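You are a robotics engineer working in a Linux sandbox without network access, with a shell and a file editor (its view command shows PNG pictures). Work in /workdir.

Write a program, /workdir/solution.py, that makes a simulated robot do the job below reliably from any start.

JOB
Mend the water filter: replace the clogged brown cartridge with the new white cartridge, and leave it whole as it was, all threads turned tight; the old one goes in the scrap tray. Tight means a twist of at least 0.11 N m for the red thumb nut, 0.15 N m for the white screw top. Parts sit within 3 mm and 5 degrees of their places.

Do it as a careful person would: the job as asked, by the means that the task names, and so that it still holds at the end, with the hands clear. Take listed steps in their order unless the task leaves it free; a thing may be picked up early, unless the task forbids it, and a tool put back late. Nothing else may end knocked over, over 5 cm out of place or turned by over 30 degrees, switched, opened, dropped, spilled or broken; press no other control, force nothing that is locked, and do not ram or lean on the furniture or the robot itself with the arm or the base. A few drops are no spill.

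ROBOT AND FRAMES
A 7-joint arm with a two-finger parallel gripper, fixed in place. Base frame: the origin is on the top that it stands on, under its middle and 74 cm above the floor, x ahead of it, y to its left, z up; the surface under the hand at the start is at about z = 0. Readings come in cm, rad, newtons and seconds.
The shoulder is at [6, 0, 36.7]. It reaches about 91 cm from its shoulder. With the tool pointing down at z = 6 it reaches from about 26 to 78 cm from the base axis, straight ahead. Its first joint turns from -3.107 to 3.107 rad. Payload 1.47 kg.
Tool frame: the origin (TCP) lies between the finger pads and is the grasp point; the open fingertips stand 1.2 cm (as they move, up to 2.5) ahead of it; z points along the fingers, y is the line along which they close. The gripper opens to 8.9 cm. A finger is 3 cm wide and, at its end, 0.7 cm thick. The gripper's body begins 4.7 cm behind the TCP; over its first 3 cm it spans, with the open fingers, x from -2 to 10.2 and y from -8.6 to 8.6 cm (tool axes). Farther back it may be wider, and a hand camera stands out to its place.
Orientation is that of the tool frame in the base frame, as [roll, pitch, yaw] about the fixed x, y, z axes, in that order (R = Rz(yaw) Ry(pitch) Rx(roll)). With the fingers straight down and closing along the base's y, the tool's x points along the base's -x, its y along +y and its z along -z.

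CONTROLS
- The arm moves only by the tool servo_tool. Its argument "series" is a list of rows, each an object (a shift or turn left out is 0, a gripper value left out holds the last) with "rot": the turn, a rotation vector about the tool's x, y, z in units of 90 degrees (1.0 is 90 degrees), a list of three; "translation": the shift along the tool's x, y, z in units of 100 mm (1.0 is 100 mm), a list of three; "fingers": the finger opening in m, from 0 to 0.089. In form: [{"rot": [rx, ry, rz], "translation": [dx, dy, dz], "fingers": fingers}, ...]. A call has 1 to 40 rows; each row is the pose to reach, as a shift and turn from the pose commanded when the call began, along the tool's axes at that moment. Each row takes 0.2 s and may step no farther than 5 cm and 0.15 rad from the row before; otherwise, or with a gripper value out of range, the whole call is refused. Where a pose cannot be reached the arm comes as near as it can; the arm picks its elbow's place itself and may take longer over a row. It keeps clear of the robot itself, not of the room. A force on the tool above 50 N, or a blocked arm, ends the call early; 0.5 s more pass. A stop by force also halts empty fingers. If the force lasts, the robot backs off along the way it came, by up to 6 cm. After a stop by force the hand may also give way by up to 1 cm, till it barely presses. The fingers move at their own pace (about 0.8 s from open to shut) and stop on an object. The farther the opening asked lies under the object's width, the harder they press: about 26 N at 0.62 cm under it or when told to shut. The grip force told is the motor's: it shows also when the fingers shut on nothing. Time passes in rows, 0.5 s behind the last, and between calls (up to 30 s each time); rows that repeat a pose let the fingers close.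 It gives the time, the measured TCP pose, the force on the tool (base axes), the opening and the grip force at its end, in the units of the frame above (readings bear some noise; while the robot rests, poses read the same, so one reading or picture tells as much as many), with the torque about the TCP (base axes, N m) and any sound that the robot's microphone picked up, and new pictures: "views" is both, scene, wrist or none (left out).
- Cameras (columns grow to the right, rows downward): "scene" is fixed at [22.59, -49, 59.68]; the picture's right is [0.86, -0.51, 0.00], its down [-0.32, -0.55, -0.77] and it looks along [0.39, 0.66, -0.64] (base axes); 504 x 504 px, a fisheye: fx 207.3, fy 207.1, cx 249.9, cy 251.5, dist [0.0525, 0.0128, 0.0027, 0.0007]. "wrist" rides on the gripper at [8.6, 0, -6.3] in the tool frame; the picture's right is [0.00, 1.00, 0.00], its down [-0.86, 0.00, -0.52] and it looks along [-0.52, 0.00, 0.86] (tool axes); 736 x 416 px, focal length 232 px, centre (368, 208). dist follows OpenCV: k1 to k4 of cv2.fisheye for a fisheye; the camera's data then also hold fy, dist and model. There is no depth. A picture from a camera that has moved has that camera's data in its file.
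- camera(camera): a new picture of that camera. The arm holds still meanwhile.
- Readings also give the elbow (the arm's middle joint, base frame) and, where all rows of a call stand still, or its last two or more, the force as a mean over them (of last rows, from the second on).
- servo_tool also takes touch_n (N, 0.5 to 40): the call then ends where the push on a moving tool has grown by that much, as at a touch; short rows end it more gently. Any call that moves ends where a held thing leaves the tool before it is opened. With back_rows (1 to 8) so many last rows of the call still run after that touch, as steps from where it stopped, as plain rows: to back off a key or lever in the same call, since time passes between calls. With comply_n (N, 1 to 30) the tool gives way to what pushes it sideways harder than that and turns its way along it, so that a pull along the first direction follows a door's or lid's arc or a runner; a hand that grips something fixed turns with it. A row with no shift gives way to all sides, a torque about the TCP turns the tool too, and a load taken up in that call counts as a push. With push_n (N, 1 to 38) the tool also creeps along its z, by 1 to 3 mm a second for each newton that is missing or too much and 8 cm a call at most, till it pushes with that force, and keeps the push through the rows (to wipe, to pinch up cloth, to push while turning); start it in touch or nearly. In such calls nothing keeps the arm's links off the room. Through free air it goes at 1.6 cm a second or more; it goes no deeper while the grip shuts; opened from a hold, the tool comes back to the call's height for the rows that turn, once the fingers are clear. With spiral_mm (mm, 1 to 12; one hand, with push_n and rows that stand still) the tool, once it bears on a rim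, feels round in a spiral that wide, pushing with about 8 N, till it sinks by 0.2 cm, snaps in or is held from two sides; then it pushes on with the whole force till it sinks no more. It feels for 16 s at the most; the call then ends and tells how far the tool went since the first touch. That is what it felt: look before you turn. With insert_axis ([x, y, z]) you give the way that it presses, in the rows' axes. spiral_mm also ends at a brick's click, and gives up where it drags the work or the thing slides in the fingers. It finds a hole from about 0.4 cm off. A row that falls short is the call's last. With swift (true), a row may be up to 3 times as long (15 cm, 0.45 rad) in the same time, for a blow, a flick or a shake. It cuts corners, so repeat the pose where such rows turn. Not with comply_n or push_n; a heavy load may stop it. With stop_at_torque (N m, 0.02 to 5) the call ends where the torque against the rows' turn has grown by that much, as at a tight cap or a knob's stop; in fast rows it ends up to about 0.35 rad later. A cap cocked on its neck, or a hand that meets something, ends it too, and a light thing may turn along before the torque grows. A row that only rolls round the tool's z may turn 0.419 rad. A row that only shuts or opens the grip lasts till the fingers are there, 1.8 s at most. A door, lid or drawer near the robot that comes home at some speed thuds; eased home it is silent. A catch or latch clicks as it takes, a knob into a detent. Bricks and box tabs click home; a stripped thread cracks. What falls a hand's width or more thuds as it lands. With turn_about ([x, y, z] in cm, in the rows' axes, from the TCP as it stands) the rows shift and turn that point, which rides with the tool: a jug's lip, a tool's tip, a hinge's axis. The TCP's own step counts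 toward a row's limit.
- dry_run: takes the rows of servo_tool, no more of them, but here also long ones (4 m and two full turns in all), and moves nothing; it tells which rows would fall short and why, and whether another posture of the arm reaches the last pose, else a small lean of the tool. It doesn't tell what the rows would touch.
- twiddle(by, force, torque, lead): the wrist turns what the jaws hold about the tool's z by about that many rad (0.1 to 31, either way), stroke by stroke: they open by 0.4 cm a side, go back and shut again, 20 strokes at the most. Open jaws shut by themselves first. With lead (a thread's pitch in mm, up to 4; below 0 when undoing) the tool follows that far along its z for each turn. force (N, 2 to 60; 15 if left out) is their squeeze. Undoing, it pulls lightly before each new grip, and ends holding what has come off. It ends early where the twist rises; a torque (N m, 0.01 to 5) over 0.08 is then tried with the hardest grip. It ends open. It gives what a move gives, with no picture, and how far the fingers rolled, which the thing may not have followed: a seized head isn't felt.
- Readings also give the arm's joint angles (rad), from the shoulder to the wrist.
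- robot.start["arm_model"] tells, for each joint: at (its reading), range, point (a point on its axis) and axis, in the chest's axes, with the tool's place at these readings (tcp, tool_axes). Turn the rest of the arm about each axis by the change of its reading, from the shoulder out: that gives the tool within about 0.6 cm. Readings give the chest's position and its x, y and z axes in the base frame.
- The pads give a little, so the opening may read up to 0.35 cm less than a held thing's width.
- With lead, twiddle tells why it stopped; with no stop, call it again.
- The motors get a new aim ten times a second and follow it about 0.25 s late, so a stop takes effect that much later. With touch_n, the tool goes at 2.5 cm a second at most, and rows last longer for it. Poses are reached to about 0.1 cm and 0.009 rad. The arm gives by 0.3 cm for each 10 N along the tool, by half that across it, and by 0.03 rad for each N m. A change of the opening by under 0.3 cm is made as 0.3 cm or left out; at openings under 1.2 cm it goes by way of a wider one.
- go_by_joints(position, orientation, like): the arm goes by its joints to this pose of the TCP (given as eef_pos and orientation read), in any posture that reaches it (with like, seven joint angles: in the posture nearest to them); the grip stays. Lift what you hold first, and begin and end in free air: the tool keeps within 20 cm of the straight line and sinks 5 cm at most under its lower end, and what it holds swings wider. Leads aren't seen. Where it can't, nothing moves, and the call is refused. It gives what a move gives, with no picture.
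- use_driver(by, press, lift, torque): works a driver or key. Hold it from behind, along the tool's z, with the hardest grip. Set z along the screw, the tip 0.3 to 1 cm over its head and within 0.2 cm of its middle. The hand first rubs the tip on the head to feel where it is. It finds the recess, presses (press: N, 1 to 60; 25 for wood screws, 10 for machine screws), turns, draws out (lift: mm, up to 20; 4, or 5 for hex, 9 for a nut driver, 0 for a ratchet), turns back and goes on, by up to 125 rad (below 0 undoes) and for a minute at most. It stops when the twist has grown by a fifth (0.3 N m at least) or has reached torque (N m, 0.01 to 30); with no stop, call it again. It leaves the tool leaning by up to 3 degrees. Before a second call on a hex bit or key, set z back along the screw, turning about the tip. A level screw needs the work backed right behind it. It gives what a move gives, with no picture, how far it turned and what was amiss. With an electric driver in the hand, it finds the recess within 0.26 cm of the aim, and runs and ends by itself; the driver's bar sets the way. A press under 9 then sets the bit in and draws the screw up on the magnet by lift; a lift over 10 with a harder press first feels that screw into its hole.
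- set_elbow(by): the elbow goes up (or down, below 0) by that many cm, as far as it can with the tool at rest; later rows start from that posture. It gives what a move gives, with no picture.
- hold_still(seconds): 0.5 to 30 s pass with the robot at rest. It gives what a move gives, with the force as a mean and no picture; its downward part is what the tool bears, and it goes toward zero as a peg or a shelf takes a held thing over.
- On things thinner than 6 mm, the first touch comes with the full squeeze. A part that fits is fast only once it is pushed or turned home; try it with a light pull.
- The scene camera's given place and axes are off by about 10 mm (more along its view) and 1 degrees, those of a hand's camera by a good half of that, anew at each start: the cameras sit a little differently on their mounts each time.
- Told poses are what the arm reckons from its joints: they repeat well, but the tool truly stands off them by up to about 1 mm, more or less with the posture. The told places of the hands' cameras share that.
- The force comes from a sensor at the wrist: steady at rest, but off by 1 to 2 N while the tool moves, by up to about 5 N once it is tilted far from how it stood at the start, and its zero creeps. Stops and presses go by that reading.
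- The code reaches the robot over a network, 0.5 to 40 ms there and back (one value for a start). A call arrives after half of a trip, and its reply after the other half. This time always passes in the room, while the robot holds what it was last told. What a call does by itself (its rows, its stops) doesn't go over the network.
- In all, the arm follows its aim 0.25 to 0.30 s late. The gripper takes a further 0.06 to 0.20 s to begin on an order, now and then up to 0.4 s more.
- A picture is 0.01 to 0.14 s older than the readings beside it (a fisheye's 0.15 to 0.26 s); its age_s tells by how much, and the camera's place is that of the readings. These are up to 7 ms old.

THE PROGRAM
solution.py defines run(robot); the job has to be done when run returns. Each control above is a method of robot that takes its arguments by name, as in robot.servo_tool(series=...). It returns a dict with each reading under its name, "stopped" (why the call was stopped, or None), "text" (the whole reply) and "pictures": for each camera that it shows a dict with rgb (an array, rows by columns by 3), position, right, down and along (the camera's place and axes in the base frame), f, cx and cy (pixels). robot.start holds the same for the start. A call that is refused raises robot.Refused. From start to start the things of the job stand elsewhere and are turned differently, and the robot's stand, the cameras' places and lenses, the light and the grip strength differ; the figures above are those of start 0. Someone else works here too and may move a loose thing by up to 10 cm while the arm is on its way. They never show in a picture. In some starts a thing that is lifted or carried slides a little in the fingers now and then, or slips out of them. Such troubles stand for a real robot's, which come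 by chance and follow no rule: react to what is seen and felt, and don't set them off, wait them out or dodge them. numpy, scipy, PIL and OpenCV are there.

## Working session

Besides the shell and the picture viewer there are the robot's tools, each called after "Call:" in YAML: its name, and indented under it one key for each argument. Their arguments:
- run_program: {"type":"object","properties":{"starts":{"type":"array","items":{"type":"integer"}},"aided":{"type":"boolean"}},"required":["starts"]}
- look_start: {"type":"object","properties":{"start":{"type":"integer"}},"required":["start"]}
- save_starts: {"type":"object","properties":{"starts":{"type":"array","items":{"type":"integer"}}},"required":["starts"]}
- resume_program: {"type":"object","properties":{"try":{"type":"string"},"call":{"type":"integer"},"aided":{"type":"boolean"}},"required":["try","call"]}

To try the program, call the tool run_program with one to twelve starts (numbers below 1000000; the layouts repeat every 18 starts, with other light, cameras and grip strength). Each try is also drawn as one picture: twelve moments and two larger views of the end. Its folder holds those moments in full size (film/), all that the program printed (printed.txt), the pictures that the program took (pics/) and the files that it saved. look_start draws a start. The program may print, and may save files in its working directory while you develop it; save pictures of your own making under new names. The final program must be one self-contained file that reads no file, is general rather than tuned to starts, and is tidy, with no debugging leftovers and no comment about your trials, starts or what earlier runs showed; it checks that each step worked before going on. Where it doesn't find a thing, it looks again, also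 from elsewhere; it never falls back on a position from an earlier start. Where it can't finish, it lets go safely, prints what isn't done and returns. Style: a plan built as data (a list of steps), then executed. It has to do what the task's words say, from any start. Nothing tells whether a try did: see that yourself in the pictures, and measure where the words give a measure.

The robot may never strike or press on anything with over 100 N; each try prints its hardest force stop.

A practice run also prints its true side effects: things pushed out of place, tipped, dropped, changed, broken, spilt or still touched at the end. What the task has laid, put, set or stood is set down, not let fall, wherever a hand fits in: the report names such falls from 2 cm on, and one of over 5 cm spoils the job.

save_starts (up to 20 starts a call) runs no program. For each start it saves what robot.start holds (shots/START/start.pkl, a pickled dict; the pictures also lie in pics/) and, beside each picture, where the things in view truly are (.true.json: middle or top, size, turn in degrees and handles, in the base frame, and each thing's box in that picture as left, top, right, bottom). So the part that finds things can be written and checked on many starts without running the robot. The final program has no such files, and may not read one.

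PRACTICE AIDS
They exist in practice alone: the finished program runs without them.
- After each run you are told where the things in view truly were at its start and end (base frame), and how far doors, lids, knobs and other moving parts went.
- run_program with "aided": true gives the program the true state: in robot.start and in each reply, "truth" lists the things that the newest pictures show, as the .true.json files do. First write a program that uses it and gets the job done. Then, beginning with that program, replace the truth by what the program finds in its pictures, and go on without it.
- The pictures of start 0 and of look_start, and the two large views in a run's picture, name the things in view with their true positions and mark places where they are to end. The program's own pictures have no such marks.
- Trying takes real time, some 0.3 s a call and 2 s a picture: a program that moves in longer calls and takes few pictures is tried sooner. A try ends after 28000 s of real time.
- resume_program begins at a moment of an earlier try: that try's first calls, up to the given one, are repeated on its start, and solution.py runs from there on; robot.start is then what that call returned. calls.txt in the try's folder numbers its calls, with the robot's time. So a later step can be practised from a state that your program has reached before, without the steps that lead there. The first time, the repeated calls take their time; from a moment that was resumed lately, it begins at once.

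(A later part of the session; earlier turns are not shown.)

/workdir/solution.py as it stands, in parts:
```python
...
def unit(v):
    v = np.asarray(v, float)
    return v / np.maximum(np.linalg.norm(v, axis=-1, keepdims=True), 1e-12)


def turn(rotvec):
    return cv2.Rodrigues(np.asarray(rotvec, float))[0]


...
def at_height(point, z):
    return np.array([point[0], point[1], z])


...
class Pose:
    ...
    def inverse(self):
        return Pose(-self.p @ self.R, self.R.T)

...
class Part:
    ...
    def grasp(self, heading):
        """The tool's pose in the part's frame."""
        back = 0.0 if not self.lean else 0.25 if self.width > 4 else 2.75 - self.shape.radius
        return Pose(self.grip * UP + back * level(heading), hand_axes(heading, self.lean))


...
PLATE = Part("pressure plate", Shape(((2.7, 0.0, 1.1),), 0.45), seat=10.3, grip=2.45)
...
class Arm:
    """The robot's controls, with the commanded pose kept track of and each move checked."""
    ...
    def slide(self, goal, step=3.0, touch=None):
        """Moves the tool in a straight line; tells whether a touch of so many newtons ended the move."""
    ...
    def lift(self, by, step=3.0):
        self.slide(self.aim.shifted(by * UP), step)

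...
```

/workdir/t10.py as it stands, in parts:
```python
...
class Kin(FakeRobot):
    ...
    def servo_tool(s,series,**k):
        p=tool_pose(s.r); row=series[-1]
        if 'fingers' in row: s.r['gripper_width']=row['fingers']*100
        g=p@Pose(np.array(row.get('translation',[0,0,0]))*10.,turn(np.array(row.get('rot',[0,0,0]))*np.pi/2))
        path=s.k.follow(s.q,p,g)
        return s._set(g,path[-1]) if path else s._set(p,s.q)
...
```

```bash
cd /workdir; cat src/i_job.py; cat devlog.py build.sh lg.sh
```

```text
# ---------------------------------------------------------------- the job

class Job:
    """The steps of the job.  A held part is moved by the place of its bottom's middle."""

    OVER_ROD = ROD_TIP + 2.0

    def __init__(self, robot):
        self.arm, self.scene = Arm(robot), Scene()
        self.pilot = Pilot(self.arm, self.scene)
        self.eyes = Eyes(self.arm, self.scene, self.pilot)
        self.hold = None  # the pose, in the tool's frame, of the part that is held or about to be
        self.hold_seen = False
        self.last_seen = {}
        self.lanes = []  # balls that the hand will fill later on, which parked parts keep clear of

    # ---- handling

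    @property
    def bottom(self):
        return (self.arm.pose @ self.hold).p

    def move(self, place, step=3.0, touch=None):
        """Brings the part upright to a place; tells whether a touch ended the move."""
        R = self.arm.aim.R
        R = tilt_to(R @ self.hold.R[:, 2]).T @ R
        return self.arm.slide(Pose(place - R @ self.hold.p, R), step, touch)

    def options(self, place, hover, cost=0.0, headings=HEADINGS):
        """The tool's poses that have the part upright at a place and at the hover height over it."""
        grasp = self.hold.inverse()
        return [(cost, upright(place, h) @ grasp, upright(at_height(place, hover), h) @ grasp) for h in headings]

    def bear(self, part, hold):
        self.hold = hold
        self.pilot.load = hold.apply(part.shape.hull(0.1)) if self.arm.holding else np.zeros((0, 3))

    def open_for(self, part):
        self.arm.open(part.width + 2.2)
        self.bear(part, self.hold or part.grasp(0).inverse())

    def look_at_hold(self, part):
        """A picture, from which the held part's pose in the fingers is corrected."""
        view = self.eyes.look()
        if self.arm.holding:
            hold = self.eyes.find_hold(view, part, self.hold)
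            self.hold_seen = hold is not None
            self.bear(part, hold or self.hold)
            view.in_the_way = [view.tool.apply(self.pilot.load)]
        return view

    def well_held(self, part):
        error = part.grasp(0) @ self.hold
        return apart(error.p, UP) < 0.6 and abs(error.p[2]) < 0.5 and error.R[2, 2] > np.cos(0.08)

    def lower(self, place, expected):
        """Lowers the part at a place until it touches; gives the height of its bottom, or None without a touch."""
        if self.bottom[2] < expected + 0.9 or not self.move(at_height(place, expected + 0.7), 0.5, touch=4):
            if not self.move(at_height(place, expected - 0.6), 0.15, touch=3):
                return None
        return self.bottom[2]

    def come_over_rod(self, part, height):
        """Takes the hand over the rod, such that it can go down till the part is at this height."""
        scene = self.scene
        for _ in range(3):
            if self.pilot.approach(self.options(at_height(scene.filter, height), self.OVER_ROD), ["rod"]) is None:
                raise Trouble("the hand has no room at the filter")
            view = self.look_at_hold(part)
            place = self.eyes.find_base(view)
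            if place is not None and not part.lean:  # a leaning hand sees too little of the base to place it well
                scene.filter = place
            if place is not None and apart(place, scene.filter) < 0.5:
                self.move(at_height(scene.filter, self.OVER_ROD))
                return view
            self.eyes.hunt_filter()
        raise Trouble("the filter is not where it was seen")

    def centre_on_rod(self, part):
        """Centres the open hand on a threaded part."""
        place = self.eyes.find_base(self.eyes.look())
        if place is not None:
            self.scene.filter = place
        self.move(at_height(self.scene.filter, np.clip(self.bottom[2], part.seat, part.seat + part.travel)))

    def take_off(self, part):
        """Takes the uppermost part off the rod."""
        height = self.scene.stack[part]
        self.hold = None
        self.open_for(part)
        self.come_over_rod(part, height)
        if self.move(at_height(self.scene.filter, height), 0.6, touch=5):
            raise Trouble(f"the hand met something on its way to the {part.name}")
        if part.pitch:
            self.unscrew(part)
        elif not self.arm.grip(part.width):
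            raise Trouble(f"the {part.name} was not gripped")
        self.bear(part, self.hold)
        del self.scene.stack[part]
        if self.scene.stack and part not in (TOP, COVER):
            self.draw_up(part, part.seat + part.travel + 1.2)
            self.work_loose(part, max(self.scene.stack, key=self.scene.stack.get))
        self.draw_up(part, self.OVER_ROD)

    def draw_up(self, part, height):
        if self.arm.slide(self.arm.aim.shifted((height - self.bottom[2]) * UP), 0.6, touch=8):
            self.open_for(part)
            raise Trouble(f"the {part.name} sticks on the rod")

    def work_loose(self, part, beneath):
        """Rocks the lifted part for as long as the one beneath clings to it: the rod peels that one off."""
        straight = self.arm.aim
        pivot, axis = self.bottom + part.shape.height / 2 * UP, level(bearing(straight.R[:, 0]))
        for angle in (0.06, 0.09, 0.12):
            if self.eyes.stays_behind(self.eyes.look(), beneath, self.bottom[2] - part.seat):
                return
            for R in (turn(side * angle * axis) for side in (1, -1, 0)):
                self.arm.slide(Pose(pivot + R @ (straight.p - pivot), R @ straight.R))

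    def unscrew(self, part):
        for _ in range(8):
            if "come off" in self.arm.twiddle(-2, part, torque=0.5):
                self.arm.holding = True
                return
            self.centre_on_rod(part)
        raise Trouble(f"the {part.name} does not come off its thread")

    def grasps(self, part):
        """Options for gripping a loose part: as it is needed next or, failing that, at another lean."""
        pose, options = self.scene.loose[part], []
        poses, ways = [pose], ((part, 4.0 * (part is OLD)), (replace(part, lean=0.0), 3.9), (replace(part, lean=0.4), 4.5))
        if pose.R[2, 2] < 0.7:
            ways = ((replace(part, lean=LEAN, grip=max(part.grip, 3.1)), 0.0),)
            poses += [pose @ Pose(part.shape.height * UP, turn([np.pi, 0, 0]))] * (part in EITHER_WAY_UP)
        for pose, (way, cost), heading in product(poses, ways, HEADINGS):
            work = pose @ way.grasp(heading + bearing(pose.R[2]))
            options.append((cost + 4 * abs(work.R[2, 1]), work, work.shifted(-7 * work.R[:, 2])))
        return options

    def pick(self, part):
        """Picks a loose part up."""
        scene, arm = self.scene, self.arm
        self.open_for(part)
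        if part not in scene.loose or not self.eyes.sight(part):
            self.eyes.hunt(part, scene.middle(part) if part in scene.loose else self.last_seen[part])
        work = self.pilot.approach(self.grasps(part), ignore=[part])
        if work is None:
            raise Trouble(f"the hand has no room at the {part.name}")
        hover = arm.aim
        if arm.slide(work, 0.6, touch=5) or not arm.grip(part.width):
            self.open_for(part)
            arm.slide(hover)
            raise Trouble(f"the {part.name} was not gripped")
        self.bear(part, self.squared(part, arm.pose.inverse() @ scene.loose.pop(part)))
        arm.lift(0.6)
        arm.slide(hover, 1.5)

    @staticmethod
    def squared(part, hold):
        """A part's pose in the fingers, once they have centred it and put its axis square to their closing."""
        middle, axis = hold.apply(part.shape.height / 2 * UP) * [1, 0, 1], unit(hold.R[:, 2] * [1, 0, 1])
        if part in EITHER_WAY_UP and axis[2] > 0:
            axis = -axis
        return Pose(middle - part.shape.height / 2 * axis, np.column_stack([np.cross([0, -1, 0], axis), [0, -1, 0], axis]))

    def fetch(self, part):
        if not self.arm.holding:
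            self.take_off(part) if part in self.scene.stack else self.pick(part)

    def set_down(self, part, place):
        """Sets the held part down at a place and lifts the hand off it."""
        height = self.lower(place, place[2])
        if height is None or abs(height - place[2]) > 0.5:
            self.move(at_height(place, place[2] + 6))
            return False
        self.scene.loose[part] = upright(at_height(self.bottom, place[2]))
        self.open_for(part)
        self.arm.lift(7)
        return True

    def parking(self, part):
        """Options for setting a part down on bare table, out of the way of the work."""
        scene, table = self.scene, self.scene.table
        tall = 7 if part is COVER else 0
        reach, way = apart(table.cells, self.eyes.shoulder), apart(table.cells, scene.filter)
        free = (ndimage.distance_transform_edt(table.bare) > 6 + tall / 2) & (table.room[..., 6] > 10) \
            & (scene.off_stand(table.cells) > 10) & (reach > 30) & (reach < 68) & (way > 17 + tall) \
            & (apart(table.cells, scene.tray) > 14 + tall)
        for other in scene.loose:
            free &= apart(table.cells, scene.middle(other)) > (14 if other in (COVER, NEW) else 9) + tall
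        for place in scene.uneven:
            free &= apart(table.cells, place) > 10
        free[1::2] = free[:, 1::2] = False
        cost = 0.08 * np.abs(way - 17 - 2 * tall) + 0.03 * np.abs(reach - 46)
        for x, y, z, radius in self.lanes:
            aside = np.maximum(apart(table.cells, np.array([x, y])) - part.shape.radius, 0)
            cost += 3 * (np.hypot(aside, max(z - part.shape.height, 0)) < radius + 2.5)
        return [option for place, price in zip(table.cells[free], cost[free])
                for option in self.options(place, 6, price, HEADINGS[::2])]

    def park(self, part):
        """Stands the held part on the table."""
        for _ in range(3):
            if self.pilot.approach(self.parking(part)) is None:
                break
            place = at_height(self.bottom, 0)
            self.look_at_hold(part)
            self.move(at_height(place, 6))
            if self.set_down(part, place):
                return
            self.scene.uneven.append(place)
        raise Trouble(f"no place was found for the {part.name}")

    def thread(self, part):
        """Lowers the held part onto the rod, feeling for the way where it stops short, and lets go."""
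        rest, offset = part.seat + part.travel, np.zeros(3)
        stop = self.lower(self.scene.filter, ROD_TIP if part is not COVER else rest)
        for _ in range(4):
            if stop is None:
                stop = self.lower(self.scene.filter + offset, rest)
            if stop is None:
                raise Trouble(f"the {part.name} found no seat")
            if stop < rest + 0.3:
                break
            offset, stop = self.feel_way(part, offset, stop, rest)
        else:
            raise Trouble(f"the {part.name} does not go down the rod")
        self.scene.stack[part] = rest
        self.open_for(part)

    def feel_way(self, part, offset, block, rest):
        """Tries places around till the part passes a block; gives the offset that did and the height of a new stop."""
        rings = ((0.17, 6), (0.33, 10), (0.5, 14)) if block > ROD_TIP - 0.3 else ((0.1, 6), (0.2, 8))
        for shift in np.vstack([ring(radius, np.arange(count) * 2 * np.pi / count) for radius, count in rings]):
            place = self.scene.filter + offset + shift
            self.arm.lift(0.4)
            self.move(at_height(place, block + 0.3))
            stop = self.lower(place, block - 0.1)
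            if stop is None or stop < block - 0.35:
                return offset + shift, stop
        if block < rest + 1.5:
            return offset, rest
        raise Trouble(f"the {part.name} does not go onto the rod")

    def tighten(self, part):
        """Turns a threaded part down till it is tight twice in a row."""
        self.hold, tight = part.grasp(0).inverse(), 0
        for _ in range(12):
            self.centre_on_rod(part)
            tight = tight + 1 if "rose" in self.arm.twiddle(2, part, part.twist) else 0
            if tight == 2:
                self.scene.stack[part] = part.seat
                return
        raise Trouble(f"the {part.name} does not get tight")

    def recover(self, part):
        """After a mishap: lifts the hand clear and finds out whether the part is on the rod."""
        arm, scene = self.arm, self.scene
        if part is None or arm.holding and apart(self.bottom, scene.filter) > 3:
            return
        if not arm.holding:
            self.last_seen[part] = self.bottom
            self.open_for(part)
        self.pilot.rise(self.OVER_ROD + part.grip)
        if not arm.holding and part not in scene.loose:
            scene.stack.pop(part, None)
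            self.hold = part.grasp(0).inverse()
            height = self.eyes.height_on_rod(self.come_over_rod(part, part.seat), part, part.seat, ROD_TIP)
            if height is not None:
                scene.stack[part] = part.seat if height < part.seat + 0.4 else height

    # ---- steps

    def survey(self, _):
        """Finds the things, and the room that the leaning hand will need at them."""
        scene = self.scene
        self.eyes.survey()
        self.hold, balls = OLD.grasp(0).inverse(), hand_balls(OLD.width + 2.2)
        for options, ignore in ((self.options(at_height(scene.filter, OLD.seat), self.OVER_ROD), "rod"),
                                (self.options(at_height(scene.tray, TRAY_FLOOR), 12), "tray"), (self.grasps(NEW), NEW)):
            for _, work, _, _ in self.pilot.rank(options, OLD.width + 2.2, [ignore])[:1]:
                self.lanes += np.column_stack([work.apply(balls[:, :3]), balls[:, 3]]).tolist()

    def set_aside(self, part):
        if part not in self.scene.loose:
            self.fetch(part)
            self.park(part)

    def discard(self, part):
        scene = self.scene
        self.fetch(part)
        for _ in range(4):
            place = at_height(scene.tray, TRAY_FLOOR)
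            if self.pilot.approach(self.options(place, 12), ["tray"]) is None:
                self.park(part)
                raise Trouble("the hand has no room at the tray")
            if not self.eyes.sight_tray(self.look_at_hold(part)):
                for view in self.eyes.views_from(self.eyes.from_above(place, 34, bearing(self.arm.aim.R[:, 0]))):
                    self.eyes.sight_tray(view)
            elif apart(scene.tray, place) < 2.5 and self.set_down(part, at_height(scene.tray, TRAY_FLOOR)):
                return
        raise Trouble(f"the {part.name} could not be set in the tray")

    def bring(self, part):
        """Brings a part over the rod; one that sits badly in the fingers is set down and gripped anew."""
        for count in range(4):
            self.fetch(part)
            if self.well_held(part):
                self.come_over_rod(part, part.seat)
                if self.well_held(part) and (self.hold_seen or count):
                    return
            self.park(part)
        raise Trouble(f"the {part.name} sits badly in the fingers")

    def fit(self, part):
        if self.scene.stack.get(part, np.inf) > part.seat + part.travel + 0.3:
            self.bring(part)
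            self.thread(part)
        elif part.pitch:
            self.come_over_rod(part, part.seat)
            self.move(at_height(self.scene.filter, self.scene.stack[part]), 0.6, touch=5)
        if part.pitch:
            self.tighten(part)
        self.move(at_height(self.bottom, self.OVER_ROD))
        height = self.eyes.height_on_rod(self.eyes.look(), part, part.seat - 0.4, part.seat + 2.5)
        if height is not None and height > part.seat + 0.6:
            raise Trouble(f"the {part.name} is not down on its seat")

    def withdraw(self, _):
        self.pilot.rise(34)

    def let_go(self, part):
        """Sets down what is still held and lifts the hand clear."""
        if self.arm.holding:
            try:
                self.park(part)
            except Trouble:
                if self.arm.holding:
                    self.move(at_height(self.bottom, -0.5), 0.3, touch=3)
        self.arm.open(8.9)
        self.withdraw(None)


PLAN = [
    ("survey the table", Job.survey, None),
    ("unscrew the top", Job.set_aside, TOP),
    ("take off the cover", Job.set_aside, COVER),
    ("unscrew the thumb nut", Job.set_aside, NUT),
    ("take off the pressure plate", Job.set_aside, PLATE),
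    ("take off the carbon block", Job.set_aside, CARBON),
    ("take off the spacer", Job.set_aside, SPACER),
    ("put the brown cartridge in the scrap tray", Job.discard, OLD),
    ("fit the white cartridge", Job.fit, NEW),
    ("fit the spacer", Job.fit, SPACER),
    ("fit the carbon block", Job.fit, CARBON),
    ("fit the pressure plate", Job.fit, PLATE),
    ("screw the thumb nut tight", Job.fit, NUT),
    ("fit the cover", Job.fit, COVER),
    ("screw the top tight", Job.fit, TOP),
    ("lift the hand clear", Job.withdraw, None),
]
ATTEMPTS = 6


def attempt(job, title, step, part):
    """Does a step, starting it again after a mishap; tells whether it got done."""
    for count in range(ATTEMPTS):
        try:
            if count:
                job.recover(part)
            step(job, part)
            return True
        except Trouble as trouble:
            print(f"{title}: {trouble}")
    return False


def run(robot):
    job = Job(robot)
    for index, (title, step, part) in enumerate(PLAN):
        if not attempt(job, title, step, part):
            try:
                job.let_go(part)
            except Trouble as trouble:
                print(f"letting go: {trouble}")
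            print("Not done: " + "; ".join(entry[0] for entry in PLAN[index:]) + ".")
            return
    print("The filter is mended.")


# ======== dev logging (not part of the solution)
import pickle as _pk, time as _tm, traceback as _tb
np.set_printoptions(precision=2, suppress=True, linewidth=250)
_LOG = open("log.txt", "w"); _REPLIES = []; _ST = {"n": 0, "truth": {}, "job": None}
_NAMES = {OLD: "clogged brown cartridge", NEW: "new white cartridge", COVER: "filter cover"}
def _log(*a): print(*a, file=_LOG, flush=True)
def _true(part):
    t = _ST["truth"].get(_NAMES.get(part, getattr(part, "name", part)))
    return None if t is None else (np.array(t["centre"]), t["tilt"])
_call = Arm.call
def _dcall(self, control, **kw):
    try:
        return _call(self, control, **kw)
    finally:
        r = self.reply; _ST["n"] += 1
        extra = [x[:200] for x in r["text"].split("\n") if x.split(":")[0] not in ("time_s", "eef_pos", "orientation", "contact_force", "ft_torque", "gripper_width", "gripper_force", "joint angles", "elbow", "chest position", "chest axes", "truth") and not x.startswith(("mean force", "picture"))]
        if "views" in kw:
            _ST["truth"] = {t["name"]: t for t in r.get("truth", [])}
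            j = _ST["job"]
            _REPLIES.append({k: v for k, v in r.items() if k != "pictures"} | {"n": _ST["n"], "holding": self.holding, "step": _ST.get("step"), "error": (j.eyes.camera.error.p, j.eyes.camera.error.R), "wood": j.eyes.camera.wood})
            _log(f"   #{_ST['n']} pic{len(_REPLIES)} t={r['time_s']}")
        else:
            _log(f"   #{_ST['n']} {control[:5]} t={r['time_s']} p={np.array(r['eef_pos'])} F={np.array(r['contact_force'])} w={r['gripper_width']} g={r['gripper_force']}", f"q={self.joints}" if control != "servo_tool" else "", "touch" if "touch_n" in kw else "", *extra)
Arm.call = _dcall
_fp = fit_pose
def fit_pose(*a, **k):
    p, s = _fp(*a, **k); _ST.setdefault("sup", []).append(round(s, 2)); return p, s
_fo = fit_outline
def fit_outline(*a, **k):
    v, s = _fo(*a, **k); _ST["fo"] = s; return v, s
def _wrap(cls, name, tell):
    f = getattr(cls, name)
    def g(self, *a, **k):
        _ST["sup"] = []; t0 = _tm.process_time()
        out = f(self, *a, **k)
        try: _log(f" {name}", tell(self, out, *a), _ST["sup"], f"cpu{_tm.process_time() - t0:.1f}")
        except Exception as e: _log(f" {name} logfail {e!r}")
        return out
    setattr(cls, name, g)
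def _err(p, part):
    t = _true(part); return "" if t is None else f"err={p - t[0]} tilt={t[1]}"
def _tilt(pose): return round(float(np.degrees(np.arccos(np.clip(pose.R[2, 2], -1, 1)))), 1)
def _loose(s, out, part, *a):
    return f"{part.name} {out} " + (f"{s.scene.middle(part)} mytilt={_tilt(s.scene.loose[part])} {_err(s.scene.middle(part), part)}" if out else f"true={_true(part)}")
_wrap(Eyes, "calibrate", lambda s, out: f"{len(out)} {s.camera.error.p} {np.degrees(turn_between(np.eye(3), s.camera.error.R))} sup={_ST['fo']:.2f} {s.scene.filter} {_err(s.scene.filter + 8.3 * UP, 'water filter base')}")
_wrap(Eyes, "find_base", lambda s, out, *a: "NONE" if out is None else f"{out} {_err(out + 8.3 * UP, 'water filter base')}")
_wrap(Eyes, "stays_behind", lambda s, out, view, part, lift: f"{part.name} {out} lift={lift:.2f} " + (f"true up={_true(part)[0][2] - part.seat - part.shape.height / 2:.1f}" if _true(part) else ""))
_wrap(Eyes, "sight_tray", lambda s, out, *a: f"{out} {s.scene.tray} {_err(s.scene.tray + 1.5 * UP, 'scrap tray')}")
_wrap(Eyes, "examine", _loose); _wrap(Eyes, "sight", _loose)
_wrap(Eyes, "height_on_rod", lambda s, out, view, part, *a: f"{part.name} {out} seat={part.seat} true={_true(part)}")
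def _hold(s, out, view, part, hold):
    if out is None: return f"{part.name} NONE true={_true(part)}"
    e = part.grasp(0) @ out; e0 = part.grasp(0) @ hold; m = (view.tool @ out).apply(part.shape.height / 2 * UP)
    return f"{part.name} dev={e.p} pitch={np.degrees(np.arcsin(e.R[0, 2])):.1f} was={e0.p} {np.degrees(np.arcsin(e0.R[0, 2])):.1f} mytilt={_tilt(view.tool @ out)} {_err(m, part)}"
_wrap(Eyes, "find_hold", _hold)
_wrap(Pilot, "approach", lambda s, out, *a: "NONE" if out is None else f"{out.p} head={bearing(out.R[:, 0]):.2f}")
_wrap(Job, "lower", lambda s, out, place, exp: f"{place} exp={exp:.2f} -> {out}")
_attempt = attempt
def attempt(job, title, step, part):
    _ST["job"] = job; _ST["step"] = title; _log("==", title)
    def logged(job, part):
        try: step(job, part)
        except Trouble as t: _log("!! TROUBLE", t); raise
    if title == globals().get("STOP_AT"): raise SystemExit
    return _attempt(job, title, logged, part)
_run = run
def run(robot):
    try: _run(robot)
    except SystemExit: pass
    except Exception: _log(_tb.format_exc()); print(_tb.format_exc()[-600:])
    finally: _pk.dump(_REPLIES, open("replies.pkl", "wb"))
#!/bin/sh
# build.sh [dev ["step title to stop at"]]
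cat src/*.py > solution.py
if [ "$1" = dev ]; then cat devlog.py >> solution.py; [ -n "$2" ] && echo "STOP_AT = '$2'" >> solution.py; fi
python3 -c "import ast;ast.parse(open('solution.py').read())" && wc -l solution.py
#!/bin/sh
# lg.sh RUN from-pattern lines
grep -v '^   #' runs/$1/log.txt | sed 's/ cpu.*//; s/ \[\]//; s/\([0-9]\.[0-9][0-9]\)[0-9][0-9][0-9]*/\1/g; s/  */ /g; s/array//' | awk -v p="$2" 'f||index($0,p){f=1;print}' | head -${3:-40} | cut -c1-180
```

```bash
cd /workdir; ls runs | tail -12; echo; ./lg.sh 021_start9 "put the brown" 40; echo; ./lg.sh 021_start13 "put the brown" 40
```

```text
017_start2
018_start2
019_start2
020_start5
021_start0
021_start13
021_start17
021_start2
021_start3
021_start5
021_start6
021_start9

== put the brown cartridge in the scrap tray
 approach [17.36 34.88 6.8 ] head=-0.31
 find_base [17.13 34.85 0. ] err=[-0.07 -0.05 0. ] tilt=0 [0.83]
 approach [25.13 64.78 5. ] head=-0.94
 find_hold brown cartridge dev=[ 0.09 0.03 -0.06] pitch=-1.7 was=[-0. 0. 0.] -0.0 mytilt=1.7 err=[ 0.03 0.03 -0.04] tilt=0 [0.77, 0.78, 0.77, 0.78]
 sight_tray False [24.98 64.98 0. ] err=[-0.42 0.68 0. ] tilt=0
 approach NONE
 approach [25.14 64.72 5.05] head=-0.94
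 find_hold brown cartridge dev=[ 0.08 -0.02 -0.08] pitch=-1.7 was=[ 0.09 0.03 -0.06] -1.7 mytilt=0.2 err=[-0.01 0.08 -0.06] tilt=2 [0.76, 0.76, 0.68, 0.76]
 sight_tray False [24.98 64.98 0. ] err=[-0.42 0.68 0. ] tilt=0
 approach NONE
 approach [25.18 64.74 5.07] head=-0.94
 find_hold brown cartridge dev=[ 0.07 0.01 -0.06] pitch=-1.8 was=[ 0.08 -0.02 -0.08] -1.7 mytilt=0.2 err=[ 0. 0.03 -0.08] tilt=2 [0.77, 0.77, 0.77, 0.77]
 sight_tray False [24.98 64.98 0. ] err=[-0.42 0.68 0. ] tilt=0
 approach NONE
 approach [25.17 64.72 5.05] head=-0.94
 find_hold brown cartridge dev=[ 0.08 0. -0.05] pitch=-1.8 was=[ 0.07 0.01 -0.06] -1.8 mytilt=0.2 err=[ 0.01 0.03 -0.07] tilt=2 [0.77, 0.76, 0.69, 0.76]
 sight_tray False [24.98 64.98 0. ] err=[-0.42 0.68 0. ] tilt=0
 approach NONE
!! TROUBLE the brown cartridge could not be set in the tray
 approach [25.16 64.72 5.04] head=-0.94
 find_hold brown cartridge dev=[ 0.08 0. -0.05] pitch=-1.7 was=[ 0.08 0. -0.05] -1.8 mytilt=0.2 err=[ 0.01 0.03 -0.07] tilt=2 [0.76, 0.76, 0.66, 0.76]
 sight_tray False [24.98 64.98 0. ] err=[-0.42 0.68 0. ] tilt=0
 approach NONE
 approach [25.16 64.73 5.04] head=-0.94
 find_hold brown cartridge dev=[ 0.08 0. -0.05] pitch=-1.7 was=[ 0.08 0. -0.05] -1.7 mytilt=0.2 err=[ 0.01 0.03 -0.07] tilt=2 [0.76, 0.76, 0.68, 0.76]
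 sight_tray False [24.98 64.98 0. ] err=[-0.42 0.68 0. ] tilt=0
 approach NONE
 approach [25.16 64.73 5.04] head=-0.94
 find_hold brown cartridge dev=[ 0.08 0. -0.05] pitch=-1.7 was=[ 0.08 0. -0.05] -1.7 mytilt=0.2 err=[ 0.01 0.03 -0.07] tilt=2 [0.77, 0.76, 0.67, 0.77]
 sight_tray False [24.98 64.98 0. ] err=[-0.42 0.68 0. ] tilt=0
 approach NONE
 approach [25.16 64.72 5.04] head=-0.94
 find_hold brown cartridge dev=[ 0.08 0. -0.05] pitch=-1.7 was=[ 0.08 0. -0.05] -1.7 mytilt=0.2 err=[ 0.01 0.03 -0.07] tilt=2 [0.77, 0.77, 0.68, 0.77]
 sight_tray False [24.98 64.98 0. ] err=[-0.42 0.68 0. ] tilt=0
 approach NONE
!! TROUBLE the brown cartridge could not be set in the tray
 approach [25.16 64.73 5.04] head=-0.94
 find_hold brown cartridge dev=[ 0.07 0. -0.05] pitch=-1.7 was=[ 0.08 0. -0.05] -1.7 mytilt=0.2 err=[ 0.01 0.03 -0.07] tilt=2 [0.77, 0.77, 0.69, 0.77]
 sight_tray False [24.98 64.98 0. ] err=[-0.42 0.68 0. ] tilt=0

== put the brown cartridge in the scrap tray
 approach [ 30.36 -47.68 6.8 ] head=0.00
 find_base [ 29.99 -47.65 0. ] err=[-0.11 0.05 0. ] tilt=0 [0.87]
 approach [ 29.28 -18.68 5. ] head=0.94
 find_hold brown cartridge dev=[-0.24 -0.01 0.01] pitch=0.4 was=[-0. 0. 0.] -0.0 mytilt=0.5 err=[-0.07 -0.17 -0.08] tilt=0 [0.86, 0.86, 0.86, 0.86]
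 sight_tray False [ 29.14 -18.88 0. ] err=[-0.76 0.32 0. ] tilt=0
 approach [ 28.5 -23.84 34. ] head=1.44
 sight_tray True [ 28.38 -19.78 0. ] err=[-1.52 -0.58 0. ] tilt=0
 approach [ 28.64 -19.4 4.99] head=0.94
 find_hold brown cartridge dev=[-0.27 -0.03 0.05] pitch=0.3 was=[-0.24 -0.01 0.01] 0.4 mytilt=0.2 err=[-0.09 -0.13 0.04] tilt=0 [0.85, 0.85, 0.85, 0.85]
 sight_tray False [ 28.38 -19.78 0. ] err=[-1.52 -0.58 0. ] tilt=0
 approach [ 27.74 -24.74 34. ] head=1.44
 sight_tray True [ 28.49 -19.99 0. ] err=[-1.41 -0.79 0. ] tilt=0
 approach [ 28.75 -19.57 4.95] head=0.94
 find_hold brown cartridge dev=[-0.26 -0.01 0.05] pitch=0.4 was=[-0.27 -0.03 0.05] 0.3 mytilt=0.2 err=[-0.12 -0.17 0.04] tilt=1 [0.85, 0.85, 0.84, 0.84]
 sight_tray False [ 28.49 -19.99 0. ] err=[-1.41 -0.79 0. ] tilt=0
 approach [ 27.85 -24.95 34. ] head=1.44
 sight_tray True [ 28.49 -19.96 0. ] err=[-1.41 -0.76 0. ] tilt=0
 approach [ 28.76 -19.56 4.95] head=0.94
 find_hold brown cartridge dev=[-0.29 -0.01 0.04] pitch=0.4 was=[-0.26 -0.01 0.05] 0.4 mytilt=0.2 err=[-0.13 -0.11 0. ] tilt=0 [0.85, 0.85, 0.85, 0.85]
 sight_tray False [ 28.49 -19.96 0. ] err=[-1.41 -0.76 0. ] tilt=0
 approach [ 27.85 -24.92 34. ] head=1.44
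 sight_tray True [ 28.59 -19.76 0. ] err=[-1.31 -0.56 0. ] tilt=0
!! TROUBLE the brown cartridge could not be set in the tray
 approach [ 28.87 -19.35 4.97] head=0.94
 find_hold brown cartridge dev=[-0.26 -0.03 0.06] pitch=0.4 was=[-0.29 -0.01 0.04] 0.4 mytilt=0.1 err=[-0.06 -0.16 0.03] tilt=1 [0.86, 0.85, 0.86, 0.86]
 sight_tray False [ 28.59 -19.76 0. ] err=[-1.31 -0.56 0. ] tilt=0
 approach [ 27.95 -24.72 34. ] head=1.44
 sight_tray True [ 28.5 -19.96 0. ] err=[-1.4 -0.76 0. ] tilt=0
 approach [ 28.76 -19.56 4.94] head=0.94
 find_hold brown cartridge dev=[-0.26 -0.02 0.04] pitch=0.4 was=[-0.26 -0.03 0.06] 0.4 mytilt=0.2 err=[-0.06 -0.17 -0.01] tilt=0 [0.84, 0.84, 0.84, 0.83]
 sight_tray False [ 28.5 -19.96 0. ] err=[-1.4 -0.76 0. ] tilt=0
 approach [ 27.86 -24.92 34. ] head=1.44
 sight_tray True [ 28.5 -19.96 0. ] err=[-1.4 -0.76 0. ] tilt=0
 approach [ 28.77 -19.56 4.96] head=0.94
 find_hold brown cartridge dev=[-0.26 -0.01 0.07] pitch=0.5 was=[-0.26 -0.02 0.04] 0.4 mytilt=0.1 err=[-0.1 -0.11 -0.01] tilt=0 [0.84, 0.84, 0.84, 0.84]
 sight_tray False [ 28.5 -19.96 0. ] err=[-1.4 -0.76 0. ] tilt=0
 approach [ 27.86 -24.91 34. ] head=1.44
 sight_tray True [ 28.5 -19.96 0. ] err=[-1.4 -0.76 0. ] tilt=0
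 approach [ 28.77 -19.56 4.94] head=0.94
```

```bash
cd /workdir; awk '/take off the pressure/{f=1} f' runs/021_start6/log.txt | head -60 | cut -c1-230
```

```text
== take off the pressure plate
   #105 servo t=470.7 p=[39.96 47.17  9.94] F=[ 0.4 -0.1  0. ] w=7.56 g=0.0   joints allow a turn about the tool's z of: [4.538, -2.618]
   #106 servo t=472.0 p=[39.93 47.13 18.89] F=[0.1 0.4 0.2] w=7.56 g=0.0   joints allow a turn about the tool's z of: [4.538, -2.618]
   #107 go_by t=473.7 p=[32.51 31.25 21.06] F=[ 0.2 -0.1 -0.1] w=7.56 g=0.1 q=[ 0.95 -0.02 -0.09  2.43 -0.    0.72 -0.7 ] 
 approach [32.49 31.29 12.75] head=1.57 [] cpu0.1
   #108 pic26 t=474.4
 find_base [32.54 31.3   0.  ] err=[0.04 0.   0.  ] tilt=0 [0.89] cpu0.0
   #109 servo t=475.2 p=[32.52 31.28 21.05] F=[0.2 0.  0. ] w=7.56 g=0.2   joints allow a turn about the tool's z of: [3.665, -2.269]
   #110 servo t=479.2 p=[32.6  31.29 12.75] F=[ 0.3 -0.1  0. ] w=7.56 g=0.1  touch joints allow a turn about the tool's z of: [4.363, -2.443]
   #111 servo t=480.9 p=[32.51 31.31 12.73] F=[0.1 0.2 0.1] w=5.4 g=16.6   joints allow a turn about the tool's z of: [4.363, -2.443]
   #112 servo t=482.0 p=[32.6  31.32 13.99] F=[ 0.2 -0.2 -0.5] w=5.4 g=16.6  touch joints allow a turn about the tool's z of: [4.363, -2.443]
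   #113 pic27 t=482.8
 stays_behind carbon block False lift=1.20 true up=1.2 [] cpu0.0
   #114 servo t=483.6 p=[32.7  31.27 13.94] F=[ 2.1 -0.4 -0.6] w=5.4 g=16.5   joints allow a turn about the tool's z of: [4.363, -2.269]
   #115 servo t=484.3 p=[32.34 31.32 13.88] F=[-2.1  0.8 -1.2] w=5.4 g=16.0   joints allow a turn about the tool's z of: [4.189, -2.443]
   #116 servo t=485.1 p=[32.57 31.32 13.98] F=[-0.1  0.  -0.6] w=5.4 g=16.3   joints allow a turn about the tool's z of: [4.363, -2.443]
   #117 pic28 t=485.8
 stays_behind carbon block False lift=1.22 true up=1.2 [] cpu0.0
   #118 servo t=486.6 p=[32.8  31.29 13.95] F=[ 2.2 -1.1 -0.3] w=5.4 g=16.6   joints allow a turn about the tool's z of: [4.363, -2.269]
   #119 servo t=487.6 p=[32.23 31.28 13.94] F=[-2.2  0.3 -1. ] w=5.4 g=15.9   joints allow a turn about the tool's z of: [4.189, -2.618]
   #120 servo t=488.5 p=[32.51 31.29 13.98] F=[ 0.3  0.  -0.8] w=5.4 g=15.8   joints allow a turn about the tool's z of: [4.363, -2.443]
   #121 pic29 t=489.2
 stays_behind carbon block False lift=1.22 true up=1.2 [] cpu0.0
   #122 servo t=490.0 p=[32.86 31.33 13.98] F=[ 1.3 -1.  -0.8] w=5.4 g=16.8   joints allow a turn about the tool's z of: [4.363, -2.269]
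   #123 servo t=491.2 p=[32.2  31.29 13.91] F=[-2.3 -0.3  0.5] w=5.4 g=16.6   joints allow a turn about the tool's z of: [4.189, -2.618]
   #124 servo t=491.9 p=[32.57 31.3  13.94] F=[ 0.2  0.  -0.6] w=5.4 g=15.8   joints allow a turn about the tool's z of: [4.363, -2.443]
   #125 servo t=495.4 p=[32.6  31.29 21.07] F=[ 0.2  0.2 -0.7] w=5.4 g=15.9  touch joints allow a turn about the tool's z of: [3.665, -2.269]
   #126 go_by t=497.3 p=[48.04 41.02 20.41] F=[-0.2 -0.2 -0.5] w=5.4 g=16.8 q=[ 0.92  0.53 -0.18  1.69  0.11  0.93 -0.56]  heard: thud
   #127 servo t=498.8 p=[47.95 41.06  8.45] F=[ 0.5  0.1 -0.1] w=5.4 g=16.4   joints allow a turn about the tool's z of: [4.189, -3.142] heard: thud, thud
 approach [48.   41.    2.45] head=1.26 [] cpu0.3
   #128 pic30 t=499.6
 find_hold pressure plate dev=[-0.36  0.   -0.03] pitch=31.9 was=[0. 0. 0.] 0.0 mytilt=32.0 err=[ 0.03  0.04 -0.03] tilt=34 [0.41, 0.89, 0.9, 0.9] cpu0.2
   #129 servo t=501.4 p=[47.61 40.11  8.34] F=[ 0.  -0.3  0.1] w=5.4 g=16.9   joints allow a turn about the tool's z of: [4.887, -3.491]
   #130 servo t=504.1 p=[47.65 40.18  2.99] F=[ 0.3  0.3 -0.2] w=5.4 g=16.0  touch joints allow a turn about the tool's z of: [5.934, -5.236]
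   #131 servo t=505.4 p=[47.63 40.18  2.69] F=[0.4 0.  0.6] w=5.4 g=16.3  touch joints allow a turn about the tool's z of: [5.934, -3.84] stopped in row 4: the force on the tool changed by as much as was asked; the commanded pose 
 lower [47.94 41.06  0.  ] exp=0.00 -> 0.39329996521464583 [] cpu0.0
   #132 servo t=507.0 p=[47.63 40.19  2.68] F=[0.3 0.1 0.1] w=7.6 g=0.1   joints allow a turn about the tool's z of: [5.934, -3.84]
   #133 servo t=508.1 p=[47.56 40.12  9.71] F=[-0.1  0.4  0. ] w=7.6 g=0.0   joints allow a turn about the tool's z of: [4.887, -3.316]
== take off the carbon block
   #134 servo t=509.1 p=[47.67 40.11  9.74] F=[ 0.1  0.  -0.1] w=7.2 g=0.1   joints allow a turn about the tool's z of: [4.887, -3.316]
   #135 servo t=511.1 p=[47.61 40.14 24.68] F=[ 0.3  0.2 -0.2] w=7.2 g=0.1   joints allow a turn about the tool's z of: [4.363, -3.142]
   #136 go_by t=513.1 p=[32.49 31.56 24.87] F=[0.1 0.2 0. ] w=7.2 g=0.1 q=[ 1.12  0.27 -0.01  1.98 -0.44  1.42 -0.58] 
   #137 servo t=513.9 p=[32.46 31.58 21.82] F=[0.1 0.  0.2] w=7.2 g=0.1   joints allow a turn about the tool's z of: [3.665, -2.618]
 approach [32.46 31.54 10.5 ] head=1.88 [] cpu0.4
   #138 pic31 t=514.6
 find_base NONE [0.24] cpu0.0
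   #139 go_by t=516.4 p=[32.99 28.95 25.4 ] F=[ 0.2 -0.4  0. ] w=7.2 g=0.1 q=[ 0.85  0.12 -0.02  2.08 -0.02  1.29 -1.33] 
   #140 go_by t=518.0 p=[36.45 28.22 32.02] F=[ 0.3  0.1 -0.1] w=7.2 g=0.0 q=[ 0.48 -0.07  0.07  2.16  0.4   1.23 -2.09] 
 approach [36.44 28.18 32.  ] head=2.47 [] cpu0.1
   #141 pic32 t=518.7
 find_base [36.96 32.73  0.  ] err=[-0.04  0.03  0.  ] tilt=0 [1.0, 1.0, 0.36] cpu0.4
   #142 go_by t=521.0 p=[35.54 28.25 25.05] F=[ 0.2 -0.2  0. ] w=7.2 g=0.1 q=[ 0.75  0.12  0.07  2.1  -0.12  1.22 -1.41] 
   #143 go_by t=522.5 p=[36.84 32.92 21.79] F=[0.  0.1 0.1] w=7.2 g=0.0 q=[ 1.03  0.3   0.06  2.04 -0.64  1.21 -0.74] 
 approach [36.81 32.94 10.5 ] head=2.20 [] cpu0.4
   #144 pic33 t=523.3
 find_base [37.01 32.72  0.  ] err=[0.01 0.02 0.  ] tilt=0 [0.84] cpu0.0
   #145 servo t=524.1 p=[36.86 32.92 21.81] F=[0.1 0.1 0.2] w=7.2 g=0.0   joints allow a turn about the tool's z of: [3.84, -2.269]
   #146 servo t=529.2 p=[36.8  32.91 10.53] F=[0.4 0.  0.1] w=7.2 g=0.0  touch joints allow a turn about the tool's z of: [4.189, -2.618]
   #147 servo t=530.3 p=[36.8  32.9  10.52] F=[0.4 0.  0.1] w=4.4 g=0.1   joints allow a turn about the tool's z of: [4.189, -2.618]
!! TROUBLE the carbon block was not gripped
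```

```bash
cd /workdir; cat x_head.py x4.py x3.py; cat runs/021_start6/printed.txt | head -20; sed -n 108,128p runs/021_start6/calls.txt | cut -c1-150
```

```text
def run(robot):
    arm = Arm(robot); arm.holding = False
    def tell(tag):
        r = robot.servo_tool(series=[{}], views="wrist"); arm.reply = r
        T = {t["name"]: t for t in r["truth"]}
        print(tag, r["time_s"], "z", r["eef_pos"][2], "F", r["contact_force"], r["ft_torque"], [(n[:6], T[n]["centre"][2], T[n]["tilt"], T[n]["yaw"]) for n in NAMES if n in T])
    experiment(robot, arm, tell)
NAMES = ("pressure plate", "carbon block", "blue spacer", "clogged brown cartridge")
def experiment(robot, arm, tell):
    home = arm.aim
    plate = home.p[2] > 11
    part = PLATE if plate else SPACER
    hold = part.grasp(0).inverse()
    arm.lift(1.0, 1.0)
    base = arm.aim; pivot = (base @ hold).p; x = unit(at_height(base.R[:, 0], 0))
    for a in (0.04, -0.04, 0.07, -0.07, 0.1, -0.1, 0.13, -0.13):
        R = turn(a * x); arm.slide(Pose(pivot + R @ (base.p - pivot), R @ base.R)); tell(str(a))
    arm.slide(base); tell("end")
NAMES = ("pressure plate", "carbon block", "blue spacer")
def experiment(robot, arm, tell):
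    home = arm.aim
    arm.lift(1.0, 1.0)
    rows = [{"translation": [0, 0, -0.3 * (k % 2 == 0)]} for k in range(8)]
    arm.reply = robot.servo_tool(series=rows, swift=True); tell("shaken")
    rows = [{"rot": [0, 0, 0.26 * (k % 2 == 0)]} for k in range(8)]
    arm.reply = robot.servo_tool(series=rows); tell("spun")
    rows = [{"rot": [0.07 * s, 0, 0]} for s in (1, 1, 0, -1, -1, 0)]
    arm.reply = robot.servo_tool(series=rows, turn_about=[0, 0, 2.45]); tell("rocked")
    arm.slide(home.shifted(-0.6 * UP), 0.8)
    print(arm.reply["contact_force"])
    rows = [{"rot": [0, 0, 0.26 * (k % 2 == 0)]} for k in range(4)]
    arm.reply = robot.servo_tool(series=rows)
    arm.slide(home.shifted(1.0 * UP), 0.8); tell("ground")
take off the carbon block: the carbon block was not gripped
take off the carbon block: the hand has no room at the carbon block
fit the white cartridge: the hand has no room at the white cartridge
fit the white cartridge: the hand has no room at the white cartridge
fit the white cartridge: the hand has no room at the white cartridge
fit the white cartridge: the hand has no room at the white cartridge
fit the white cartridge: the hand has no room at the white cartridge
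fit the white cartridge: the hand has no room at the white cartridge
Not done: fit the white cartridge; fit the spacer; fit the carbon block; fit the pressure plate; screw the thumb nut tight; fit the cover; screw the top tight; lift the hand clear.
108 474.4 s servo_tool
109 475.2 s servo_tool
110 479.2 s servo_tool
111 480.9 s servo_tool
112 482.0 s servo_tool
113 482.8 s servo_tool
114 483.6 s servo_tool
115 484.3 s servo_tool
116 485.1 s servo_tool
117 485.8 s servo_tool
118 486.6 s servo_tool
119 487.6 s servo_tool
120 488.5 s servo_tool
121 489.2 s servo_tool
122 490.0 s servo_tool
123 491.2 s servo_tool
124 491.9 s servo_tool
125 495.4 s servo_tool
126 497.3 s go_by_joints
127 498.8 s servo_tool
128 499.6 s servo_tool
```

```bash
cd /workdir; cat > x_head.py <<'E'
def run(robot):
    arm = Arm(robot); arm.holding = False
    def tell(tag):
        r = robot.servo_tool(series=[{}], views="wrist"); arm.reply = r
        T = {t["name"]: t for t in r["truth"]}
        print(tag, r["time_s"], "z", r["eef_pos"][2], "F", r["contact_force"], r["ft_torque"], [(n[:4], *T[n]["centre"], T[n]["tilt"], T[n]["yaw"]) for n in NAMES if n in T])
    experiment(robot, arm, tell)
E
cat > x5.py <<'E'
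NAMES = ("pressure plate", "carbon block", "water filter base")
def experiment(robot, arm, tell):
    hold = PLATE.grasp(0).inverse()
    tell("start")
    arm.lift(1.0, 1.0); tell("up")
    base = arm.aim; pivot = (base @ hold).p; x = unit(at_height(base.R[:, 0], 0))
    for a in (0.04, -0.04, 0.07, -0.07, 0.1, -0.1, 0.15, -0.15):
        R = turn(a * x); arm.slide(Pose(pivot + R @ (base.p - pivot), R @ base.R)); tell(str(a))
    arm.slide(base); tell("end")
    for k in range(6):
        robot.hold_still(seconds=15); tell("wait")
E
cat src/*.py x_head.py x5.py > solution.py
```

```text
(no output)
```

Call:
resume_program:
  try: "021_start6"
  call: 111
  aided: true

```text
start 6: the program ran to its end; ended at 596 s after 33 calls; force stops 0; side effects: filter plate is still touched; picture: runs/022_start6/film.png
truly, at the start (base frame, cm): water filter base middle [32.5, 31.3, 8.3], turned 124.0 degrees; new white cartridge middle [32.4, 6.4, 2.8], turned 16.0 degrees; carbon block middle [32.5, 31.3, 8.8], turned 124.0 degrees; pressure plate middle [32.5, 31.3, 10.8], turned 124.0 degrees; filter cover middle [32.5, 31.3, 8.9], turned 124.0 degrees; red thumb nut middle [32.5, 31.3, 12.3], turned 124.0 degrees; white screw top middle [32.5, 31.3, 16.4], turned 124.0 degrees; clogged brown cartridge middle [32.5, 31.3, 4.2], turned 124.0 degrees; filter scrap top [27.9, 59.4, 0.4], turned 108.0 degrees; scrap tray middle [27.9, 59.4, 1.5], turned 108.0 degrees; water filter leaflet middle [0.1, 43.5, 13.3], turned 110.0 degrees; cartridge board middle [27.9, 9.2, 0.4], turned 98.0 degrees
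truly, at the end (base frame, cm): water filter base middle [32.5, 31.3, 8.3], turned 124.0 degrees; new white cartridge middle [32.4, 6.4, 2.8], turned 16.0 degrees; blue spacer middle [32.5, 31.3, 6.8], turned 123.0 degrees; carbon block middle [32.6, 31.4, 8.8], turned 125.0 degrees; pressure plate middle [32.6, 31.3, 11.8], turned 126.0 degrees; filter cover middle [52.1, 15.0, 6.7], turned 141.0 degrees; red thumb nut middle [39.9, 47.2, 1.0], turned 142.0 degrees; white screw top middle [50.0, 30.9, 0.9], turned 125.0 degrees; clogged brown cartridge middle [32.5, 31.3, 4.2], turned 123.0 degrees; filter scrap top [27.9, 59.4, 0.4], turned 108.0 degrees; cartridge board middle [27.9, 9.2, 0.4], turned 98.0 degrees; scrap tray middle [27.9, 59.4, 1.5], turned 108.0 degrees; water filter leaflet middle [0.1, 43.5, 13.3], turned 110.0 degrees
, 11.8, 2, 124.0), ('carb', 32.5, 31.3, 9.8, 2, 124.0), ('wate', 32.5, 31.3, 8.3, 0, 124.0)]
-0.04 486.2 z 13.72 F [-0.3, 0.0, -0.6] [0.02, 0.1, -0.03] [('pres', 32.5, 31.2, 11.8, 2, 123.0), ('carb', 32.6, 31.2, 9.8, 2, 123.0), ('wate', 32.5, 31.3, 8.3, 0, 124.0)]
0.07 487.7 z 13.79 F [1.6, -0.5, -0.1] [-0.07, -0.01, -0.03] [('pres', 32.6, 31.3, 11.9, 4, 124.0), ('carb', 32.5, 31.3, 9.8, 4, 124.0), ('wate', 32.5, 31.3, 8.3, 0, 124.0)]
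-0.07 489.5 z 13.74 F [-2.3, 0.2, -1.2] [-0.04, 0.21, -0.02] [('pres', 32.4, 31.2, 11.8, 3, 123.0), ('carb', 32.6, 31.2, 9.8, 3, 123.0), ('wate', 32.5, 31.3, 8.3, 0, 124.0)]
0.1 491.2 z 13.75 F [-0.6, 0.2, 0.0] [0.01, -0.15, -0.03] [('pres', 32.6, 31.3, 11.8, 4, 124.0), ('carb', 32.5, 31.3, 9.8, 4, 124.0), ('wate', 32.5, 31.3, 8.3, 0, 124.0)]
-0.1 492.9 z 13.72 F [-2.9, -0.3, -1.3] [-0.01, 0.21, -0.02] [('pres', 32.4, 31.2, 11.7, 4, 124.0), ('carb', 32.6, 31.2, 9.7, 4, 124.0), ('wate', 32.5, 31.3, 8.3, 0, 124.0)]
0.15 494.8 z 13.71 F [0.1, -0.2, -0.7] [0.0, 0.06, -0.03] [('pres', 32.6, 31.3, 11.8, 5, 125.0), ('carb', 32.5, 31.3, 9.6, 2, 125.0), ('wate', 32.5, 31.3, 8.3, 0, 124.0)]
-0.15 496.9 z 13.75 F [0.1, 0.1, -0.1] [-0.03, 0.07, -0.03] [('pres', 32.5, 31.3, 11.8, 12, 124.0), ('carb', 32.6, 31.4, 8.8, 0, 125.0), ('wate', 32.5, 31.3, 8.3, 0, 124.0)]
end 498.6 z 13.78 F [0.1, 0.1, -0.1] [0.0, 0.11, -0.03] [('pres', 32.6, 31.3, 11.8, 5, 125.0), ('carb', 32.6, 31.4, 8.8, 0, 125.0), ('wate', 32.5, 31.3, 8.3, 0, 124.0)]
wait 514.9 z 13.78 F [0.1, 0.0, -0.1] [0.01, 0.09, -0.03] [('pres', 32.6, 31.3, 11.8, 5, 125.0), ('carb', 32.6, 31.4, 8.8, 0, 125.0), ('wate', 32.5, 31.3, 8.3, 0, 124.0)]
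wait 531.2 z 13.78 F [0.1, 0.0, -0.2] [0.01, 0.08, -0.03] [('pres', 32.6, 31.3, 11.8, 5, 125.0), ('carb', 32.6, 31.4, 8.8, 0, 125.0), ('wate', 32.5, 31.3, 8.3, 0, 124.0)]
wait 547.4 z 13.78 F [0.0, 0.0, 0.0] [0.01, 0.07, -0.03] [('pres', 32.6, 31.3, 11.8, 5, 126.0), ('carb', 32.6, 31.4, 8.8, 0, 125.0), ('wate', 32.5, 31.3, 8.3, 0, 124.0)]
wait 563.7 z 13.78 F [0.0, 0.1, -0.1] [-0.02, 0.07, -0.03] [('pres', 32.6, 31.3, 11.8, 5, 126.0), ('carb', 32.6, 31.4, 8.8, 0, 125.0), ('wate', 32.5, 31.3, 8.3, 0, 124.0)]
wait 580.0 z 13.78 F [0.2, 0.0, 0.0] [-0.02, 0.09, -0.03] [('pres', 32.6, 31.3, 11.8, 5, 126.0), ('carb', 32.6, 31.4, 8.8, 0, 125.0), ('wate', 32.5, 31.3, 8.3, 0, 124.0)]
wait 596.3 z 13.78 F [0.1, -0.1, -0.1] [-0.01, 0.06, -0.03] [('pres', 32.6, 31.3, 11.8, 5, 126.0), ('carb', 32.6, 31.4, 8.8, 0, 125.0), ('wate', 32.5, 31.3, 8.3, 0, 124.0)]
```

```bash
cd /workdir; cat > x5.py <<'E'
NAMES = ("carbon block",)
def experiment(robot, arm, tell):
    hold = PLATE.grasp(0).inverse()
    arm.lift(1.0, 1.0); tell("up")
    for k in range(12):
        robot.hold_still(seconds=2 + 2 * k); tell("wait")
E
cat src/*.py x_head.py x5.py > solution.py
```

```text
(no output)
```

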